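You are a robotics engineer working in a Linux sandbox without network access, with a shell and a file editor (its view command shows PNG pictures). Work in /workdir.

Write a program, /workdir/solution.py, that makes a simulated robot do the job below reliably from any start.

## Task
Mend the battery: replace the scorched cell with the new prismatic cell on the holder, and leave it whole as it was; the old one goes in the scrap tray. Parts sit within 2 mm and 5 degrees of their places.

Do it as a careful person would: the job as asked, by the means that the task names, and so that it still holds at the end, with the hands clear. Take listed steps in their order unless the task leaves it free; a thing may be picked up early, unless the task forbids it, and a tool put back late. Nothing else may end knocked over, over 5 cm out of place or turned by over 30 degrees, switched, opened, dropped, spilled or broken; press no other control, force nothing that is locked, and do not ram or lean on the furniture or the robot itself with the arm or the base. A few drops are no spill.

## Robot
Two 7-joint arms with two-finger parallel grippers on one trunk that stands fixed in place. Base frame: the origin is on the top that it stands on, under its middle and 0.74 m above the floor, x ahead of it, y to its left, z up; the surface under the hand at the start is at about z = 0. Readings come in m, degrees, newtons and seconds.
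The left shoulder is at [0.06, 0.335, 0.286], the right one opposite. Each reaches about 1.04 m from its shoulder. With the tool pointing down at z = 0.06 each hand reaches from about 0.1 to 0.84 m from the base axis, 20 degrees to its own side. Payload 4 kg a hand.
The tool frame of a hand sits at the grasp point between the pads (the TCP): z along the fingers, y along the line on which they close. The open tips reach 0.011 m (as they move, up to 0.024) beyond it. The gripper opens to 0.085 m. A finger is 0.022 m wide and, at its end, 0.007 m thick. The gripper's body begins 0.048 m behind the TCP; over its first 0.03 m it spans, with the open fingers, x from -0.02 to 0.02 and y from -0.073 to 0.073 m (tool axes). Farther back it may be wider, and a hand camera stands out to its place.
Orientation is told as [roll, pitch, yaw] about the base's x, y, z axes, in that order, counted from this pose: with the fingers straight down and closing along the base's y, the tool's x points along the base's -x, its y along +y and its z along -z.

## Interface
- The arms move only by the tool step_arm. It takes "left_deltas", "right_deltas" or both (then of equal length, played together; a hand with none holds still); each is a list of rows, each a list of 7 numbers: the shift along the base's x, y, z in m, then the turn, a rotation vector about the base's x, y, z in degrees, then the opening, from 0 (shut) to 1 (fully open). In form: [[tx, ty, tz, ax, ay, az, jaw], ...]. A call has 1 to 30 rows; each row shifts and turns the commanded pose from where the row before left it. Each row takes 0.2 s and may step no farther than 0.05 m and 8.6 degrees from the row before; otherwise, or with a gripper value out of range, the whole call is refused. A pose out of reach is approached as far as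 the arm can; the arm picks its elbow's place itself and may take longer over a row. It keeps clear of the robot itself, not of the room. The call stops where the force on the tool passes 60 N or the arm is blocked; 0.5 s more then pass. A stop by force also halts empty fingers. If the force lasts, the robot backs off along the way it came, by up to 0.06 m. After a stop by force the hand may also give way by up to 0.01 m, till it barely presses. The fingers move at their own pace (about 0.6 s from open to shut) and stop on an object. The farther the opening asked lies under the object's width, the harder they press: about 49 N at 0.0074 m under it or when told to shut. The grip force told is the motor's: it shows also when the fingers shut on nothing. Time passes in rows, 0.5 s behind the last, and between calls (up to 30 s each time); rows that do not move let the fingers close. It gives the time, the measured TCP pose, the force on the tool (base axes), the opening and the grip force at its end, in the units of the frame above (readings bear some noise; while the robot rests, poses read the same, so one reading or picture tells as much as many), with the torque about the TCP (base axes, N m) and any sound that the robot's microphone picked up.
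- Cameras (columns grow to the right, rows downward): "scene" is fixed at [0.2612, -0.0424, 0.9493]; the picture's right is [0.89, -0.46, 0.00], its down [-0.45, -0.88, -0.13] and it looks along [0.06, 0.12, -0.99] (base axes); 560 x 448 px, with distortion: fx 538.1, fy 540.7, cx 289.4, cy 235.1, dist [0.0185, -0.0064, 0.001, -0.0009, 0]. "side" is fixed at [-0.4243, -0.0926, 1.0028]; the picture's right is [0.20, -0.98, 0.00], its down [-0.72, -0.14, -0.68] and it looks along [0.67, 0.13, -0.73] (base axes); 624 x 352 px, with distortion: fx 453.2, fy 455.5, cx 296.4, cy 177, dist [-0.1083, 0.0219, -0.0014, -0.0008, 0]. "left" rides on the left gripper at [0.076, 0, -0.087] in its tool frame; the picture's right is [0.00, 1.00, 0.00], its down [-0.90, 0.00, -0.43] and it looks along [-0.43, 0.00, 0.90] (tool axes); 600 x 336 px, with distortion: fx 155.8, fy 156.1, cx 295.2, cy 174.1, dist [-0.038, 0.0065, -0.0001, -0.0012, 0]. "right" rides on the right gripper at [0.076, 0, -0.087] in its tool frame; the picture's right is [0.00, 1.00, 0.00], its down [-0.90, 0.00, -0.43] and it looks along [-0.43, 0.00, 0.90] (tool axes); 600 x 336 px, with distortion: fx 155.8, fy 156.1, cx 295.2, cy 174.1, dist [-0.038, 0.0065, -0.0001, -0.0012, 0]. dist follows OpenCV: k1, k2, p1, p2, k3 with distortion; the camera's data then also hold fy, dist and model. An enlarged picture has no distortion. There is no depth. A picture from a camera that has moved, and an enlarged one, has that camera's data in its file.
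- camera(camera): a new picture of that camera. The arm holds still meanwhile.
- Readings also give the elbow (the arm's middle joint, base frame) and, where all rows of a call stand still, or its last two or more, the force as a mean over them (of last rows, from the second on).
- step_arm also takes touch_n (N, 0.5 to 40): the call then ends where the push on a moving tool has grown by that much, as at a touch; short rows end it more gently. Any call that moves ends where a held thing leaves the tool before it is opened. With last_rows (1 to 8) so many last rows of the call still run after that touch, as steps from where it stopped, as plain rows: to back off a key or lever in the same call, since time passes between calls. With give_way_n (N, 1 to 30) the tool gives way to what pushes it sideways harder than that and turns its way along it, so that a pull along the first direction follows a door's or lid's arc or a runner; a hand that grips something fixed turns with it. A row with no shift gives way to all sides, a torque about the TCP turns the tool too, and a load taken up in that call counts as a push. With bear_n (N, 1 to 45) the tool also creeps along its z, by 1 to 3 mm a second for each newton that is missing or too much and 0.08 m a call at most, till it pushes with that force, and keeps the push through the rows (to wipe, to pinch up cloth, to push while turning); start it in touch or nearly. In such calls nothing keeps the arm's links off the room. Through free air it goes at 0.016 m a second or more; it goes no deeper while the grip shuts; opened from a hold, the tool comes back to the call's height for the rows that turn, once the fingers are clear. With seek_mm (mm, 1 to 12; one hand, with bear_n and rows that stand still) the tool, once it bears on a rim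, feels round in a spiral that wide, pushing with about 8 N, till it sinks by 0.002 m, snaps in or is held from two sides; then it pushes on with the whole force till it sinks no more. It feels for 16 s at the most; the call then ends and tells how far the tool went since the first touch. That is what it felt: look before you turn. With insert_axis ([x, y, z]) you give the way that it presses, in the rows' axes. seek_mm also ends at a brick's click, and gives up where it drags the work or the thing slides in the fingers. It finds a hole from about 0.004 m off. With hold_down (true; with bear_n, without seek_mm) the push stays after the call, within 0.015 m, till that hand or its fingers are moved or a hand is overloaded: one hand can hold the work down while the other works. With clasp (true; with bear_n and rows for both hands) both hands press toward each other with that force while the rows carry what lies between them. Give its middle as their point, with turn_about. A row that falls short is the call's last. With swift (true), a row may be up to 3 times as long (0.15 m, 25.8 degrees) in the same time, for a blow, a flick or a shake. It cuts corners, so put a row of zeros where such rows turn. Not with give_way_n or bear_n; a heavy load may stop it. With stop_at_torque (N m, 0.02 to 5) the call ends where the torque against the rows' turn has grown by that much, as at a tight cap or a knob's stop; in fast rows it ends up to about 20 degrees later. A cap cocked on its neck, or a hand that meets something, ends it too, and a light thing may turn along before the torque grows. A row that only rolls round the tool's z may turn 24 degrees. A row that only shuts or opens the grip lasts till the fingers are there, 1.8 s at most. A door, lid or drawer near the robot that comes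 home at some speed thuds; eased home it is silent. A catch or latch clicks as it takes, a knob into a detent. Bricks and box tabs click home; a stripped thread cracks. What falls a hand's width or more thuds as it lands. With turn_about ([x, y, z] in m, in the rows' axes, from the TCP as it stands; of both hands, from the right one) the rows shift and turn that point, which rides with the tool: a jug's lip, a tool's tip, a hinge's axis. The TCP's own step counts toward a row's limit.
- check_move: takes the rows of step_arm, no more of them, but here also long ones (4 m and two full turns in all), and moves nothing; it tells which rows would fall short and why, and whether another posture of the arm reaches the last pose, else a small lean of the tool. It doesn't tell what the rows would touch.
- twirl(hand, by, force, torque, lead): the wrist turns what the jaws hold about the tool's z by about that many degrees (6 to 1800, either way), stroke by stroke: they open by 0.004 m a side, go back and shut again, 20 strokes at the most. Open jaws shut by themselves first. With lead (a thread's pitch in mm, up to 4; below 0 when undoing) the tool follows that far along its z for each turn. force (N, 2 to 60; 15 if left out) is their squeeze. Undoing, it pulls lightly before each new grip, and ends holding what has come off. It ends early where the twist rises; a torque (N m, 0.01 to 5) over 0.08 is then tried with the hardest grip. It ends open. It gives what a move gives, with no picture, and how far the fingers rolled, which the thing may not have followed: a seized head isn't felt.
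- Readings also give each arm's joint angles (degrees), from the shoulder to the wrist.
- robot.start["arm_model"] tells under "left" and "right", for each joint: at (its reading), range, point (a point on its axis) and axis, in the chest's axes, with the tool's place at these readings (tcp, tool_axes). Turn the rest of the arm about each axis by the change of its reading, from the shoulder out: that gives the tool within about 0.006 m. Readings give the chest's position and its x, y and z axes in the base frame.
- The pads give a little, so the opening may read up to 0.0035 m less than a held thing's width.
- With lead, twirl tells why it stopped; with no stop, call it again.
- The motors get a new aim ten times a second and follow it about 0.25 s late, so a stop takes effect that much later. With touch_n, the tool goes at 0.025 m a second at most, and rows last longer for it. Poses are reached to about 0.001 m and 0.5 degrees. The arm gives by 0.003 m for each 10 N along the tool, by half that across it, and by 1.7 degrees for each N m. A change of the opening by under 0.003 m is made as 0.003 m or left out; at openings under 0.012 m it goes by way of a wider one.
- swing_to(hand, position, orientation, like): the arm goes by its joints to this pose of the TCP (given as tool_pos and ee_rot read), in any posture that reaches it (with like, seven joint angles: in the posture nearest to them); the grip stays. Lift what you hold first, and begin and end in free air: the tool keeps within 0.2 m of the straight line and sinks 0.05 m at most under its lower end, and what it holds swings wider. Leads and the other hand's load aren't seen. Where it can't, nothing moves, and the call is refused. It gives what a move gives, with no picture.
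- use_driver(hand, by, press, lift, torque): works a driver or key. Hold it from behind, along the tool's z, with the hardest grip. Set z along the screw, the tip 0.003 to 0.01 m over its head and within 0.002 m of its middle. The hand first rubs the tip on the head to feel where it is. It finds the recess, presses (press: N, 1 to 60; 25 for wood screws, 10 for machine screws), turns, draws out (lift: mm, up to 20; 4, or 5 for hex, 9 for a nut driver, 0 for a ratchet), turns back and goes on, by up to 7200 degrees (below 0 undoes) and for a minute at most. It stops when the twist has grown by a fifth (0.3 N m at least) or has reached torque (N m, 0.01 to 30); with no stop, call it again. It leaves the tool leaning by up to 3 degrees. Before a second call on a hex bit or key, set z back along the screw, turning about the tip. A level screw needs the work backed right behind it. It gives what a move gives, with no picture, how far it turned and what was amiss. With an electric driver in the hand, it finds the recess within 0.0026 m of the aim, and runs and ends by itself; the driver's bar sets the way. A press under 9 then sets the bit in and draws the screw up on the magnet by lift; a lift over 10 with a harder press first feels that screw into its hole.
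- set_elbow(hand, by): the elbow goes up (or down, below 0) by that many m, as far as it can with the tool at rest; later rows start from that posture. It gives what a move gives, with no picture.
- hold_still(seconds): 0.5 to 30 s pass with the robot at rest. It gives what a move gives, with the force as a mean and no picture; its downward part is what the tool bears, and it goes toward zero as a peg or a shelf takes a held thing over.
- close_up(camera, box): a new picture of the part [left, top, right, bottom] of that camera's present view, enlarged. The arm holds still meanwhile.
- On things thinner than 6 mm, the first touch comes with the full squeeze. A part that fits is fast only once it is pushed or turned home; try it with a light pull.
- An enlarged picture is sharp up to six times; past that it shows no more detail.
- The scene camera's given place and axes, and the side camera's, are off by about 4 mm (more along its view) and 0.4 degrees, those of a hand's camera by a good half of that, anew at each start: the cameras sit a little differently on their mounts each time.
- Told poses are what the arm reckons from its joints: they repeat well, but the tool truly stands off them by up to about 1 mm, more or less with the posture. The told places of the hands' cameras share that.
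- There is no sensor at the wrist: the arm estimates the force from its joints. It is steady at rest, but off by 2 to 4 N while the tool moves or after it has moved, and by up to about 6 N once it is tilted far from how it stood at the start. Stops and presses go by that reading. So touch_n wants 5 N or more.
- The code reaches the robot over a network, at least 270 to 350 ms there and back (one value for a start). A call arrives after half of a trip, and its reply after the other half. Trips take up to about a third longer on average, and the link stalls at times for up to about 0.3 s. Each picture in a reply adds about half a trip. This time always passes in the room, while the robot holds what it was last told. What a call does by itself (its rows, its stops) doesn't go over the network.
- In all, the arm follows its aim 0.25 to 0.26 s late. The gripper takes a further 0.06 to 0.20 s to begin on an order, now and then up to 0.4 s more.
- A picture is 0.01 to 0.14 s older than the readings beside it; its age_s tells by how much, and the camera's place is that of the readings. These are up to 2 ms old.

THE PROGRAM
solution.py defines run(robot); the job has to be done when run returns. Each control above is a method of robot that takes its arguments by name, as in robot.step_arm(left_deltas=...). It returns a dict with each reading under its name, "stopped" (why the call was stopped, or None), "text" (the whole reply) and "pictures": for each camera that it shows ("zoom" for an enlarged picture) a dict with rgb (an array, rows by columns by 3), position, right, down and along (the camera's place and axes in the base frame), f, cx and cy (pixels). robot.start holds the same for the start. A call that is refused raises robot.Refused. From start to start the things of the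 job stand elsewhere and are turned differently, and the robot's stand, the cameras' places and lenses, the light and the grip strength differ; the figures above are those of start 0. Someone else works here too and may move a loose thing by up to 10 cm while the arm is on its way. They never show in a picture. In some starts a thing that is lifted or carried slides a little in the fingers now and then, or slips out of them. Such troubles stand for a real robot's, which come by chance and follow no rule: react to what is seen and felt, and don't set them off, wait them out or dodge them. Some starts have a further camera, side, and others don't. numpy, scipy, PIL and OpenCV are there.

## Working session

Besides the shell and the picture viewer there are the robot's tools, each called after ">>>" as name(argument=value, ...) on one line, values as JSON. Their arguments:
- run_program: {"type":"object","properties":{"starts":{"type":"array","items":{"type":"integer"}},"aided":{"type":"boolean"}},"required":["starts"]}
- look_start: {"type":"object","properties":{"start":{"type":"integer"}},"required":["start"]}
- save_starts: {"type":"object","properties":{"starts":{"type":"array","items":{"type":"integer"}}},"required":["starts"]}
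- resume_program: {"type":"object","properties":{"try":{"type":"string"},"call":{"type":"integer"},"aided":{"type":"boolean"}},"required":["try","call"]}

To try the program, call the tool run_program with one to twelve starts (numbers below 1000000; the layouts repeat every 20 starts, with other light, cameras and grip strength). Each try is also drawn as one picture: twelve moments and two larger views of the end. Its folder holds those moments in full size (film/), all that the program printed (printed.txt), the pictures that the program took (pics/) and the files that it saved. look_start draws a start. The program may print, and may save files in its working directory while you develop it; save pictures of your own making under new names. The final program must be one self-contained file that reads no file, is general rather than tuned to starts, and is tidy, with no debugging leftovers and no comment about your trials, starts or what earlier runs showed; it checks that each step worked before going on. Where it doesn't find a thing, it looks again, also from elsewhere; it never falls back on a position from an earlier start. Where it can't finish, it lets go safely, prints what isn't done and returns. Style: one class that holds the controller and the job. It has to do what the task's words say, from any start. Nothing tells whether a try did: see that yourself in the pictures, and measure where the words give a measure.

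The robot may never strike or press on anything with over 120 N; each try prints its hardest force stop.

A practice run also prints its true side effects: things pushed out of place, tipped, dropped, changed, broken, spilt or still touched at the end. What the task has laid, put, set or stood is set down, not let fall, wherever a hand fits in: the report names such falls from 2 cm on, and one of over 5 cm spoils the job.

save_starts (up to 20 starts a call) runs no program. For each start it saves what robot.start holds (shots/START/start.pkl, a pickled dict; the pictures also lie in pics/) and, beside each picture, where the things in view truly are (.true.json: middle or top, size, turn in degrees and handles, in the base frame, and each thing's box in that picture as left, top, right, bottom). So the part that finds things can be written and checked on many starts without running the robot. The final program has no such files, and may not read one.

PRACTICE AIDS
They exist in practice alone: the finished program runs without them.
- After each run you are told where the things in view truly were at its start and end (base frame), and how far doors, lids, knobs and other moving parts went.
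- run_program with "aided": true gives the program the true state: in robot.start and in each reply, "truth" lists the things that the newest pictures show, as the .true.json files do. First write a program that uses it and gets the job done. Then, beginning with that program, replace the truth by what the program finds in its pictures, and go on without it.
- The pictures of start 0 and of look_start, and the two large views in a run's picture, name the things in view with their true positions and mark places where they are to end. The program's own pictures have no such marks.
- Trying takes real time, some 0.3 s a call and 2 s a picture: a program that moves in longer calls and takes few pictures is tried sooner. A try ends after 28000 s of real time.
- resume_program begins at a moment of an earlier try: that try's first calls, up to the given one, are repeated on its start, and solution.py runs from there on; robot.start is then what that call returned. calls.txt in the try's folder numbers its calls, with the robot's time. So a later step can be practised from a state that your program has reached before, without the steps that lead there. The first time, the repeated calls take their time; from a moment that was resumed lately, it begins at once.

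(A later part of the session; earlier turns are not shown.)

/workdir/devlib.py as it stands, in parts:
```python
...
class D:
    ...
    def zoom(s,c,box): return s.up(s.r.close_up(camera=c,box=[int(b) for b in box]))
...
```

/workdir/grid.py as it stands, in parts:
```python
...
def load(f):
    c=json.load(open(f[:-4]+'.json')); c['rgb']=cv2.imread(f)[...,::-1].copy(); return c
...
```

View /workdir/v/a.png

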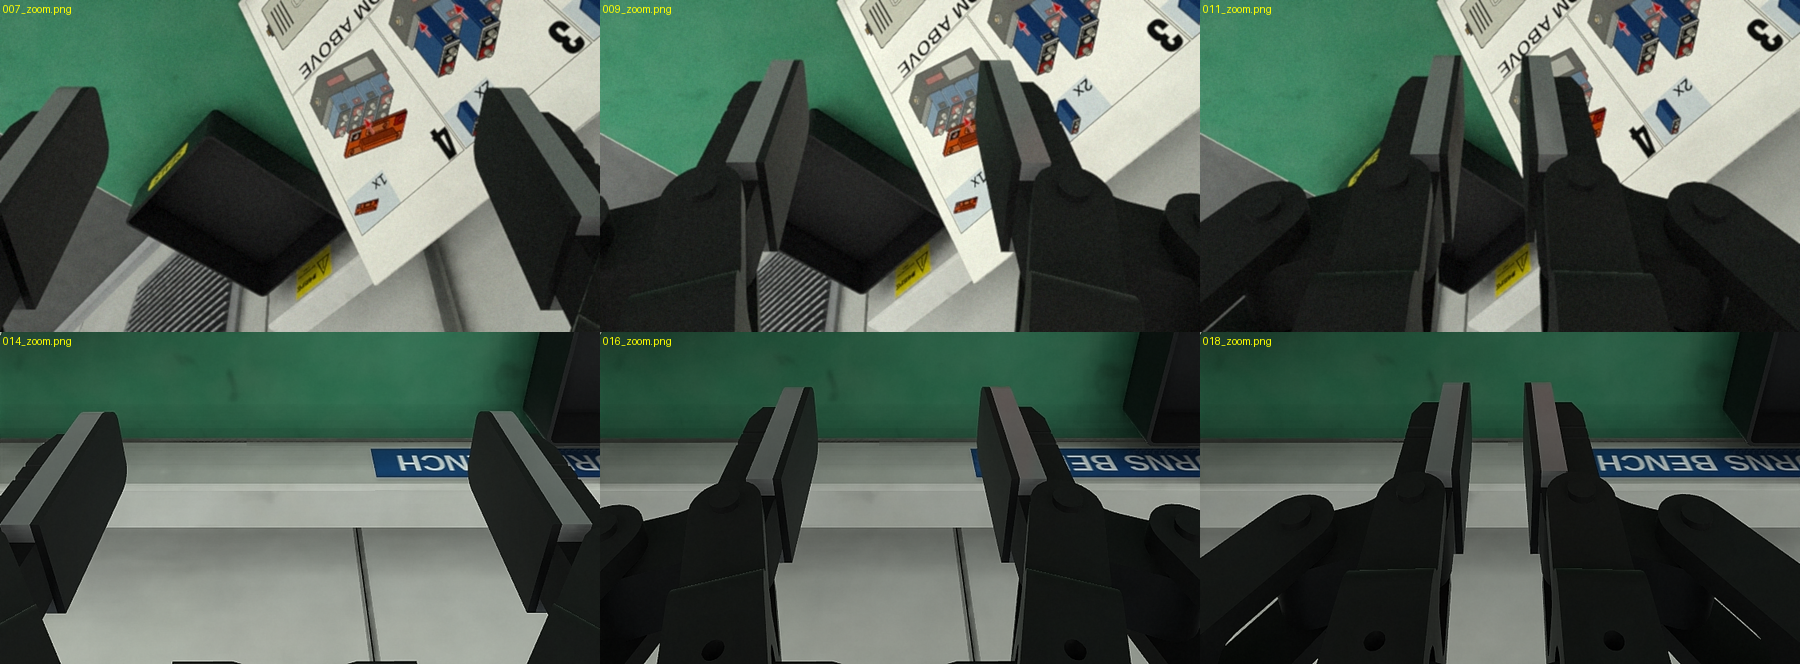

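```bash
mkdir -p /workdir/src; cd /workdir/src; cat > a_head.py <<'EOF'
"""Mend the battery: swap its scorched cell for the new one and close it again.

One hand holds the case while the other pulls off the lid and the contact bridge and draws the
scorched cell.  Things are found by matching box models to the pictures, and every grasp and every
fit is lined up with a close view from the working hand.  Lengths are in metres, angles in degrees
and poses are 4 x 4 matrices; the part models are written in millimetres.
"""
import itertools

import cv2
import numpy as np
from scipy import ndimage
from scipy.sparse.csgraph import dijkstra
from scipy.spatial.distance import cdist
from scipy.spatial.transform import Rotation

HANDS = ("right", "left")
OTHER = {"left": "right", "right": "left"}
FULL_OPENING = 0.085
GREY, GREEN, WHITE, DARK, BLUE, RED, ORANGE = range(7)
DOWN = np.diag([-1.0, 1.0, -1.0, 1.0])


# ---------------------------------------------------------------------------------- geometry
def pose(place=(0, 0, 0), yaw=0.0, pitch=0.0, roll=0.0):
    matrix = np.eye(4)
    matrix[:3, :3] = Rotation.from_euler("xyz", [roll, pitch, yaw], degrees=True).as_matrix()
    matrix[:3, 3] = place
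    return matrix


def inverse(matrix):
    return np.linalg.inv(matrix)


def carry(matrix, points):
    """Points of a frame (or of a stack of frames) in the frame above it."""
    return np.asarray(points) @ np.swapaxes(matrix[..., :3, :3], -1, -2) + matrix[..., None, :3, 3]


def shifted(matrix, shift):
    result = matrix.copy()
    result[:3, 3] += shift
    return result


def raised(matrix, height):
    return shifted(matrix, (0, 0, height))


def yaw_of(matrix):
    return np.degrees(np.arctan2(matrix[1, 0], matrix[0, 0]))


def tilt_of(matrix):
    return np.degrees(np.arccos(np.clip(matrix[2, 2], -1, 1)))


def turn_between(first, second):
    return Rotation.from_matrix(second[:3, :3] @ first[:3, :3].T).as_rotvec(degrees=True)


def apart(first, second):
    """Distance and angle between two poses."""
    return np.linalg.norm(second[:3, 3] - first[:3, 3]), np.linalg.norm(turn_between(first, second))


def line_through(poses, stride=0.02, turn=8.0):
    """The given poses with others filled in between them."""
    result = [poses[0]]
    for first, second in zip(poses, poses[1:]):
        distance, angle = apart(first, second)
        count = int(max(distance / stride, angle / turn)) + 1
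        for share in np.arange(1, count + 1) / count:
            step = shifted(first, share * (second[:3, 3] - first[:3, 3]))
            rotation = Rotation.from_rotvec(share * turn_between(first, second), degrees=True)
            step[:3, :3] = rotation.as_matrix() @ first[:3, :3]
            result.append(step)
    return np.array(result)


def grid(*axes):
    return np.stack(np.meshgrid(*axes, indexing="ij"), -1).reshape(-1, len(axes))


def box_corners(box):
    return grid(*np.transpose(box))


def box_distance(box, points):
    excess = np.abs(points - box.mean(0)) - (box[1] - box[0]) / 2
    return np.linalg.norm(np.maximum(excess, 0), axis=-1) + np.minimum(excess.max(-1), 0)


def box_hides(box, points, eye):
    """Whether the box lies on the line from each point to the eye."""
    sight = eye - points + 1e-12
    first, second = (box[0] - points) / sight, (box[1] - points) / sight
    enter, leave = np.minimum(first, second).max(-1), np.maximum(first, second).min(-1)
    return (enter < leave) & (leave > 0)


def beads(first, second, count):
    shares = np.linspace(0, 1, count)[:, None]
    return np.asarray(first)[..., None, :] * (1 - shares) + np.asarray(second)[..., None, :] * shares


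# ------------------------------------------------------------------------------- part models
def block(middle, size, colour, marks=(), corner=0.0, outlined=True):
    """A coloured box.  Marks are (middle, size, colour[, "round"]) and lie flat on its faces."""
    middle, half = np.array(middle, float), np.array(size) / 2

    def colour_at(points):
        result = np.full(len(points), colour)
        for place, extent, paint, *is_round in marks:
            offset = np.abs(points - place) / (np.array(extent) / 2 + 0.01)
            result[(np.linalg.norm(offset, axis=1) if is_round else offset.max(1)) <= 1] = paint
        return result

    def spread(centre, reach, pitch):
        counts = np.maximum(1, np.round(2 * reach / pitch)).astype(int)
        return centre + grid(*[(np.arange(n) + 0.5) * 2 / n - 1 for n in counts]) * reach

    def rim(centre, reach, normal, trim):
        for axis, side in itertools.product(np.flatnonzero(normal == 0), (-1, 1)):
            outward = side * np.eye(3)[axis]
            along = np.abs(np.cross(normal, outward))
            if not (trim and along[2]):
                points = spread(centre + outward * reach, along * np.maximum(reach - trim - 1, 0), 2.0)
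                yield points, np.tile(outward, (len(points), 1))

    spots, edges = [], []
    for normal in np.vstack([np.eye(3), -np.eye(3)]):
        flat = 1 - np.abs(normal)
        face = middle + normal * half
        points = spread(face, flat * half, max(5.0, max(size) / 18))
        spots += [(*p, *normal, c) for p, c in zip(points, colour_at(points))]
        for points, outward in rim(face, half, normal, corner) if outlined else ():
            for p, o, inner, outer in zip(points, outward, colour_at(points - outward),
                                          colour_at(points - normal)):
                edges.append((*p, *normal, *o, inner, outer, True))
        for place, extent, _, *is_round in marks:
            if abs((place - face) @ normal) > 0.01 or np.dot(extent, normal):
                continue
            borders = rim(np.array(place, float), np.array(extent) / 2, normal, 0)
            if is_round:
                angles = np.arange(12) * np.pi / 6
                outward = np.c_[np.cos(angles), np.sin(angles)] @ np.eye(3)[flat > 0]
                borders = [(place + outward * max(extent) / 2, outward)]
            for points, outward in borders:
                for p, o, inner, outer in zip(points, outward, colour_at(points - 0.4 * outward),
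                                              colour_at(points + 0.4 * outward)):
                    if inner != outer and np.all(np.abs(p + 0.4 * o - middle) <= half + 0.01):
                        edges.append((*p, *normal, *o, inner, outer, False))
    spots, edges = np.array(spots), np.array(edges).reshape(-1, 12)
    spots[:, :3] /= 1000
    edges[:, :3] /= 1000
    return {"boxes": np.array([[middle - half, middle + half]]) / 1000, "spots": spots, "edges": edges}


def joined(*pieces):
    """One model from several, each given alone or as (model, pose); poses turn by half turns only.

    A model has boxes (low and high corner), spots (point, normal, colour) and edges (point, normal
    of the face, way out of the face or mark, inner colour, outer colour, whether it is a box's edge).
    """
    boxes, spots, edges = [], [], []
    for piece in pieces:
        model, where = piece if isinstance(piece, tuple) else (piece, np.eye(4))
        boxes.append(np.sort(carry(where, model["boxes"]), axis=1))
        for rows, collected, vectors in ((model["spots"], spots, (3,)), (model["edges"], edges, (3, 6))):
            rows = rows.copy()
            rows[:, :3] = carry(where, rows[:, :3])
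            for column in vectors:
                rows[:, column:column + 3] = rows[:, column:column + 3] @ where[:3, :3].T
            collected.append(rows)
    boxes = np.vstack(boxes)

    def exposed(rows):
        above = rows[:, :3] + 0.0005 * rows[:, 3:6]
        return rows[np.all([box_distance(box, above) > 0 for box in boxes], axis=0)]

    return {"boxes": boxes, "spots": exposed(np.vstack(spots)), "edges": exposed(np.vstack(edges)),
            "bounds": np.array([boxes[:, 0].min(0), boxes[:, 1].max(0)])}


def cell_model(scorched):
    """The plus pole lies toward -y."""
    vent = [((0, 0, 81), (21, 21, 0), ORANGE, "round"), ((0, 0, 81), (13, 13, 0), DARK, "round")]
    faces = [((x, 0, 62), (0, 44, 37), DARK) for x in (-12, 12)]
    if not scorched:
        vent = [((0, 0, 81), (9, 9, 0), WHITE, "round")]
        faces = [((x, 0, 52), (0, 34, 16), WHITE) for x in (-12, 12)]
    marks = [((0, 0, 81), (24, 52, 0), DARK), *vent, ((0, -15, 81), (18, 15, 0), RED),
             ((0, 15, 81), (18, 15, 0), DARK), ((0, -26, 73), (14, 0, 10), RED),
             ((0, 26, 73), (14, 0, 10), DARK), *faces]
    studs = [block((0, y, 84.5), (8, 8, 7), WHITE, outlined=False) for y in (-15, 15)]
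    return joined(block((0, 0, 40.5), (24, 52, 81), BLUE, marks, corner=2.5), *studs)


CASE = joined(block((0, 0, 24), (124, 60, 48), DARK, corner=3),
              block((-58, 0, 55), (3, 48, 14), RED, outlined=False),
              block((58, 0, 55), (3, 48, 14), GREY, outlined=False))
LID = joined(block((0, 0, 31), (124, 60, 62), WHITE, corner=3,
                   marks=[((s * x, 0, 62), (2, 34, 0), DARK) for s in (-1, 1) for x in (38, 43, 48, 53)]),
             block((0, 0, 69.5), (56, 14, 15), WHITE, outlined=False))
BRIDGE = joined(block((0, 0, 3), (108, 50, 6), ORANGE, corner=3,
                      marks=[((-42, -15, 6), (20, 16.5, 0), RED), ((42, -15, 6), (20, 16.5, 0), DARK)]),
                block((0, 0, 13), (66, 12, 14), ORANGE, outlined=False))
MODELS = {"lid": LID, "bridge": BRIDGE, "new cell": cell_model(False), "old cell": cell_model(True),
          "tray": joined(block((0, 0, 15), (150, 120, 30), RED, corner=6)),
          "holder": joined(block((0, 0, 11), (70, 86, 22), WHITE, [((0, 0, 22), (26, 54, 0), DARK)], 5))}
MAIN_COLOUR = {"battery": WHITE, "lid": WHITE, "bridge": ORANGE, "new cell": BLUE, "old cell": BLUE,
               "tray": RED, "holder": WHITE}
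LID_SEAT, BRIDGE_SEAT = pose((0, 0, 0.048)), pose((0, 0, 0.085))
POCKETS = [pose((x, 0, 0.004), 180 * (i % 2)) for i, x in enumerate((-0.042, -0.014, 0.014, 0.042))]


# ------------------------------------------------------------------------ shape of the robot
def tip_reach(opening):
    """How far the fingertips stand beyond the TCP."""
    return 0.024 - 0.057 + np.sqrt(0.057 ** 2 - (opening / 2 - 0.006) ** 2)


def hand_balls(opening):
    """Balls (x, y, z, radius) in the tool frame that cover a hand, its camera and its wrist."""
    half, tip = opening / 2, tip_reach(opening)
    finger = [(x, half + 0.004, tip - z, 0.005) for x in (-0.006, 0.006) for z in (0.005, 0.018, 0.032)]
    finger += [(0, half + 0.011, tip - 0.022, 0.01), (0, half + 0.016, tip - 0.048, 0.015),
               (0, 0.041 + 0.4 * half, -0.052, 0.015), (0, 0.055, -0.076, 0.017),
               (0, 0.01 + half / 2, -0.056, 0.019), (0, 0.02, -0.075, 0.026), (0.064, 0.028, -0.153, 0.02)]
    body = [(0, 0, z, 0.042) for z in (-0.11, -0.14, -0.175, -0.21, -0.25)]
    body += [(-0.045, 0, -0.097, 0.019), (-0.045, 0, -0.112, 0.019), (0.081, 0, -0.101, 0.022),
             (0.052, 0, -0.117, 0.012), (0.064, 0, -0.153, 0.02), (0, 0, -0.3, 0.05)]
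    return np.vstack([finger, np.array(finger) * (1, -1, 1, 1), body])


def finger_model(opening):
    """The grey side faces of the two pads, in the tool frame."""
    half, tip = 500 * opening, 1000 * tip_reach(opening)
    return joined(*[block((0, side * (half + 4.2), tip - 18.7), (22, 5.4, 37.4), GREY) for side in (-1, 1)])


MAST_BOXES = np.array([[(-0.05, -0.045, 0), (0.052, 0.045, 0.085)], [(-0.105, -0.03, 0.06), (0.068, 0.03, 0.135)],
                       [(-0.3, -0.16, 0.8), (-0.05, 0.16, 1.0)]])
MAST_BALLS = np.c_[beads((-0.008, 0, 0.14), (-0.185, 0, 0.8), 26), np.full(26, 0.023)]
HAND_EYE = (0.076, 0, -0.087)
MAP_ORIGIN, MAP_SHAPE, MAP_PITCH, MAP_TALLEST = np.array([-0.4, -0.9, 0.005]), (140, 175, 90), 0.01, 28


# ----------------------------------------------------------------------------------- pictures
def colour_labels(rgb):
    hue, saturation, value = cv2.split(cv2.cvtColor(rgb.astype(np.float32), cv2.COLOR_RGB2HSV))
    greenish = (hue > 115) & (hue < 178) & (saturation > 0.24)
    mat = np.percentile(value[greenish], 70) if greenish.mean() > 0.03 else 135.0
    labels = np.full(hue.shape, GREY, np.uint8)
    labels[value < 0.62 * mat] = DARK
    labels[(saturation < 0.24) & (value > 0.85 * mat)] = WHITE
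    labels[greenish & (value > 0.47 * mat)] = GREEN
    labels[(hue > 192) & (hue < 240) & (saturation > 0.45) & (value > 0.3 * mat)] = BLUE
    labels[((hue > 335) | (hue < 11)) & (saturation > 0.5) & (value > 0.4 * mat)] = RED
    labels[(hue >= 11) & (hue < 50) & (saturation > 0.48) & (value > 0.62 * mat)] = ORANGE
    return labels


def project(view, points):
    """Pixels and depths of points; what lies beside or behind the lens goes far off the picture."""
    local = (points - view["eye"]) @ view["axes"].T
    depth = local[..., 2]
    x, y = (local[..., axis] / np.maximum(depth, 1e-4) for axis in (0, 1))
    square = x * x + y * y
    k1, k2, p1, p2 = view["dist"][:4]
    gain = np.where(square < 9, 1 + k1 * square + k2 * square ** 2, 10)
    x, y = (x * gain + 2 * p1 * x * y + p2 * (square + 2 * x * x),
            y * gain + 2 * p2 * x * y + p1 * (square + 2 * y * y))
    return np.clip(np.stack([x, y], -1) * view["focal"] + view["centre"], -1e4, 1e4), depth


def labels_at(view, points):
    """The colour seen at each point, or -1 where it is off the picture or behind the robot."""
    pixels, depth = project(view, points)
    column, row = (np.rint(pixels[..., axis]).astype(np.int32) for axis in (0, 1))
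    height, width = view["labels"].shape
    seen = (column >= 0) & (column < width) & (row >= 0) & (row < height) & (depth > 0)
    column, row = column * seen, row * seen
    return np.where(seen & (view["cover"][row, column] > depth), view["labels"][row, column].astype(np.int8), -1)


def outline_in(view, points):
    return cv2.convexHull(np.rint(project(view, points)[0]).astype(np.int32))


def match_scores(model, colour, poses, views, count):
    """How well the model's colours, and the bare mat round it, fit the pictures at each pose."""
    rng = np.random.default_rng(0)
    spots = model["spots"][rng.permutation(len(model["spots"]))[:count]]
    low, high = model["bounds"]
    halo = rng.uniform(low - 0.03, high + 0.03, (20 * count, 3))
    gap = box_distance(model["bounds"], halo)
    halo = halo[(gap > 0.004) & (gap < 0.016)][:count // 2]
    total, weight = np.zeros(len(poses)), np.zeros(len(poses))
    for view in views:
        eye = carry(inverse(poses), view["eye"][None])
        sight = eye - spots[:, :3]
        facing = np.maximum((sight * spots[:, 3:6]).sum(-1) / np.linalg.norm(sight, axis=-1), 0)
        seen = labels_at(view, carry(poses, spots[:, :3]))
        inner = np.where(seen == spots[:, 6], 1, np.where(seen == GREEN, -1, -0.2 * (seen >= 0)))
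        inner = (inner * facing).sum(1) / facing.sum(1)
        shown = ((seen >= 0) * facing).sum(1) / facing.sum(1)
        around = labels_at(view, carry(poses, halo))
        clear = (around >= 0) & ~box_hides(model["bounds"], halo, eye)
        outer = (clear * ((around == colour) + 0.25 * (around != GREEN))).sum(1) / (clear.sum(1) + 1)
        total += inner - shown * outer
        weight += shown
    return total / (weight + 0.3)


def search(model, colour, rests, views, places):
    """The best matches (score, pose) of a model that lies in one of its rests at one of the places."""
    guesses = []
    for rest in rests:
        middle = carry(rest, model["bounds"]).mean(0)
        points = np.c_[places, np.full(len(places), middle[2])]
        own = [(labels_at(view, points) == colour) for view in views]
        bare = [(labels_at(view, points) == GREEN) for view in views]
        for place in places[(np.sum(own, 0) > 0) & (np.sum(own, 0) > 2 * np.sum(bare, 0))]:
            guesses.append((place, rest))
    if not guesses:
        return []
    turns = np.array([pose(yaw=yaw) for yaw in range(0, 360, 20)])
    poses = np.array([turns @ rest for _, rest in guesses])
    poses[:, :, :2, 3] += np.array([place for place, _ in guesses])[:, None]
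    poses = poses.reshape(-1, 4, 4)
    scores = np.concatenate([match_scores(model, colour, poses[i:i + 2000], views, 70)
                             for i in range(0, len(poses), 2000)])
    chosen = []
    for candidate in poses[np.argsort(-scores)[:300]]:
        gaps = [apart(candidate, other) for other in chosen]
        if len(chosen) < 8 and all(distance > 0.03 or angle > 45 for distance, angle in gaps):
            chosen.append(candidate)
    return sorted((polish(model, colour, guess, views) for guess in chosen), key=lambda match: -match[0])


def polish(model, colour, guess, views):
    """Slide and turn a pose on the bench till it matches best."""
    for reach in (0.008, 0.004, 0.004, 0.002):
        middle = carry(guess, model["bounds"]).mean(0) * (1, 1, 0)
        moves = [pose(middle + (x * reach, y * reach, 0), 1000 * reach * turn) @ pose(-middle)
                 for x, y, turn in itertools.product((0, -1, 1), repeat=3)]
        poses = np.array(moves) @ guess
        scores = match_scores(model, colour, poses, views, 400)
        guess = poses[scores.argmax()]
    return scores.max(), guess


def find_edges(model, where, view, reach, outline_only):
    """For each edge point in sight: the point, its pixel direction across the edge, the pixel at
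    which the picture shows the edge (NaN if it doesn't) and the pixels per metre across it."""
    edges = model["edges"]
    eye = carry(inverse(where), view["eye"][None])[0]
    sight = eye - edges[:, :3]
    sight /= np.linalg.norm(sight, axis=1, keepdims=True)
    boxed = edges[:, 11] > 0
    next_face = (sight * edges[:, 6:9]).sum(1)
    keep = ((sight * edges[:, 3:6]).sum(1) > 0.15) & (boxed | (not outline_only))
    keep &= ~(boxed & (next_face > 0) & ((edges[:, 9] == edges[:, 10]) | (next_face < 0.1)))
    for box in model["boxes"]:
        keep &= ~box_hides(box, edges[:, :3] + 0.0003 * edges[:, 3:6], eye)
    edges = edges[keep]
    edges = edges[labels_at(view, carry(where, edges[:, :3])) >= 0]
    pixel, along, out = (project(view, carry(where, edges[:, :3] + 1e-4 * way))[0] for way in
                         (0, np.cross(edges[:, 3:6], edges[:, 6:9]), edges[:, 6:9]))
    across = (along - pixel)[:, ::-1] * (1, -1)
    across /= np.linalg.norm(across, axis=1, keepdims=True)
    across *= np.sign(((out - pixel) * across).sum(1, keepdims=True))
    scale = view["focal"][0] / project(view, carry(where, edges[:, :3]))[1]
    if not len(edges):
        return edges[:, :3], across, pixel, scale
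    steps = np.arange(-1, 1.001, 0.5 / (span := np.ceil(reach * scale.max()) + 4)) * span
    x, y = np.moveaxis(pixel[:, None] + steps[:, None] * across[:, None], -1, 0).astype(np.float32)
    profile = cv2.remap(view["smooth"], x, y, cv2.INTER_LINEAR, borderMode=cv2.BORDER_REPLICATE)
    labels = cv2.remap(view["labels"], x, y, cv2.INTER_NEAREST, borderMode=cv2.BORDER_REPLICATE)
    slope = np.linalg.norm(np.roll(profile, -1, 1) - np.roll(profile, 1, 1), axis=-1)
    before, after = np.roll(slope, 1, 1), np.roll(slope, -1, 1)
    inner, outer = np.roll(labels, 4, 1), np.roll(labels, -4, 1)
    fits = (inner == edges[:, 9:10]) & (outer != edges[:, 9:10]) & (slope >= before) & (slope > after) & (slope > 6)
    fits &= np.abs(steps) <= reach * scale[:, None] + 1
    best = (fits * np.sqrt(slope) * np.exp(-(steps / (reach * scale[:, None] + 1)) ** 2)).argmax(1)
    rows = np.arange(len(edges))
    a, b, c = before[rows, best], slope[rows, best], after[rows, best]
    offset = steps[best] + 0.25 * (a - c) / np.minimum(a - 2 * b + c, -1e-6)
    return edges[:, :3], across, pixel + np.where(fits[rows, best], offset, np.nan)[:, None] * across, scale


def fit_edges(model, guess, views, leeway, reach=0.005):
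    """Move a pose till the model's edges lie on those of the pictures.

    leeway tells how far the pose may be off, along and about its own x, y and z.  Gives the pose and
    the share of the edge points in sight that were found where they belong.
    """
    leeway = np.array(leeway, float)

    def moved(change):
        return guess @ pose(change[:3] * leeway[:3], *(change[3:] * leeway[3:])[::-1])

    def misses(change, found):
        return np.concatenate([((project(view, carry(moved(change), points))[0] - pixel) * across).sum(1) / scale
                               for view, (points, across, pixel, scale) in zip(views, found)])

    change = np.zeros(6)
    for turn, span in enumerate((reach, reach * 0.6, 0.002, 0.0015, 0.001, 0.001)):
        found = [find_edges(model, moved(change), view, span, turn < 2 and reach > 0.003) for view in views]
        for spread in (span, span / 2, span / 4):
            miss = misses(change, found)
            good = np.isfinite(miss)
            slopes = np.array([misses(change + 0.01 * axis, found) - miss for axis in np.eye(6)]).T[good] / 0.01
            weights = 1 / (1 + (miss[good] / spread) ** 2) ** 2 / span ** 2
            change -= np.linalg.solve(slopes.T @ (weights[:, None] * slopes) + np.eye(6),
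                                      slopes.T @ (weights * miss[good]) + change)
    miss = np.abs(misses(change, found))
    return moved(change), np.sum(miss < 0.0006) / max(len(miss), 40)
EOF
cd /workdir; cat > dv.py <<'EOF'
"""dev helpers"""
import json,pickle,glob,time,sys
exec(open('/workdir/src/a_head.py').read())
np.set_printoptions(precision=4,suppress=True,linewidth=200)
def mkview(c):
    if isinstance(c,str):
        f=c; c=json.load(open(f[:-4]+'.json')); c['rgb']=cv2.imread(f)[...,::-1].copy()
    sm=cv2.GaussianBlur(c['rgb'].astype(np.float32),(0,0),.7)
    return dict(eye=np.array(c['position'],float),axes=np.array([c['right'],c['down'],c['along']]),focal=np.array([c['f'],c.get('fy',c['f'])]),centre=np.array([c['cx'],c['cy']]),dist=np.array(c.get('dist',np.zeros(5))),smooth=sm,labels=colour_labels(sm),cover=np.full(sm.shape[:2],9,np.float32),rgb=c['rgb'])
PAL=np.array([[128,128,128],[0,160,0],[255,255,255],[0,0,0],[0,80,255],[255,0,0],[255,160,0]],np.uint8)
def save(f,im): cv2.imwrite(f,np.ascontiguousarray(im[...,::-1]))
def sheet(ims,cols,f='v/a.png'):
    h=max(i.shape[0] for i in ims);w=max(i.shape[1] for i in ims); rows=-(-len(ims)//cols)
    M=np.zeros((rows*h,cols*w,3),np.uint8)
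    for k,i in enumerate(ims): M[k//cols*h:k//cols*h+i.shape[0],k%cols*w:k%cols*w+i.shape[1]]=i
    save(f,M)
def overlay(model,T,v,im=None):
    im=v['rgb'].copy() if im is None else im
    pts,ac,pix,sc=find_edges(model,T,v,.001,False); uv=project(v,carry(T,pts))[0]
    for a,b,c,s in zip(uv,pix,ac,sc):
        ok=np.isfinite(b[0]) and abs((a-b)@c)/s<.0006
        cv2.circle(im,tuple(np.rint(a*16).astype(int)),14,(0,255,255) if ok else (255,0,255),-1,cv2.LINE_AA,4)
    return im
def eul(T): return Rotation.from_matrix(T[:3,:3]).as_euler('xyz',degrees=True).round(2)
def truth(i):
    o={}
    for c in('scene','side','left','right'):
        for f in glob.glob(f'/workdir/shots/{i}/pics/000_{c}.true.json'):
          for t in json.load(open(f))['things']:
            if 'centre' in t:o[t['name']]=t
            elif t['name'] not in o: o[t['name']]=dict(t,centre=t['top'])
    return o
def tp(t): return pose((*t['centre'][:2],0),t['yaw'])
EOF
cat > t.py <<'EOF'
from dv import *
BAT=joined(CASE,(LID,LID_SEAT))
cells=lambda ks:[(MODELS['old cell' if k==2 else 'new cell'],POCKETS[k]) for k in ks]
C=pose((.348,0,0),-91); tab=(.01,.01,.003,.3,.3,5); free=(.01,.01,.01,3,3,5)
jobs=[('003_start2/pics/006_zoom',BAT,C,tab),('005_start2/pics/049_zoom',joined(CASE,*cells(range(4)),(BRIDGE,BRIDGE_SEAT)),C,tab),('005_start2/pics/083_zoom',joined(CASE,*cells(range(4))),C,tab),
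('005_start2/pics/080_zoom',BRIDGE,pose((.219,.029,0),-91),tab),('006_start2/pics/118_zoom',MODELS['new cell'],pose((.247,-.091,0),-164),tab),('006_start2/pics/125_zoom',MODELS['new cell'],pose((.347,-.014,.093),-91),free),
('006_start2/pics/101_zoom',MODELS['old cell'],pose((.348,-.013,.132),-91),free),('007_start2/pics/146_zoom',BRIDGE,pose((.348,-.001,.098),-91),free),(sorted(glob.glob('runs/008_start2/pics/*zoom.png'))[-3][5:-4],LID,pose((.348,0,.116),-91),free)]
ims=[]
for f,m,T,lw in jobs:
    v=mkview('runs/'+f+'.png'); t=time.time(); F,q=fit_edges(m,T,[v],lw); print(f,(F[:3,3]-T[:3,3])*1000,eul(F),round(q,2),round(time.time()-t,2))
    ims.append(overlay(m,F,v))
sheet(ims,3)
EOF
python3 t.py
```

```text
003_start2/pics/006_zoom [ 3.2292 -3.0259  0.7612] [ -0.01  -0.13 -90.93] 1.0 0.02
005_start2/pics/049_zoom [-2.1369  0.6679  0.4884] [  0.    -0.04 -91.01] 0.75 0.04
005_start2/pics/083_zoom [-2.3525  1.2648 -0.4892] [ -0.01  -0.09 -90.98] 0.63 0.04
005_start2/pics/080_zoom [-1.9441  0.4847  0.4301] [ -0.01  -0.02 -91.21] 0.87 0.02
006_start2/pics/118_zoom [0.7263 1.8872 1.0631] [  -0.01    0.15 -164.87] 0.78 0.02
006_start2/pics/125_zoom [2.3985 1.9974 0.2261] [ -0.15   1.04 -91.32] 0.56 0.02
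006_start2/pics/101_zoom [2.465  0.9084 1.0164] [  0.38   1.38 -90.84] 0.29 0.02
007_start2/pics/146_zoom [-2.2081  1.0876  1.2637] [ -0.27   0.01 -91.3 ] 0.65 0.02
008_start2/pics/178_zoom [-2.0989  1.3735  1.3854] [  0.32  -0.04 -91.49] 0.72 0.02
```

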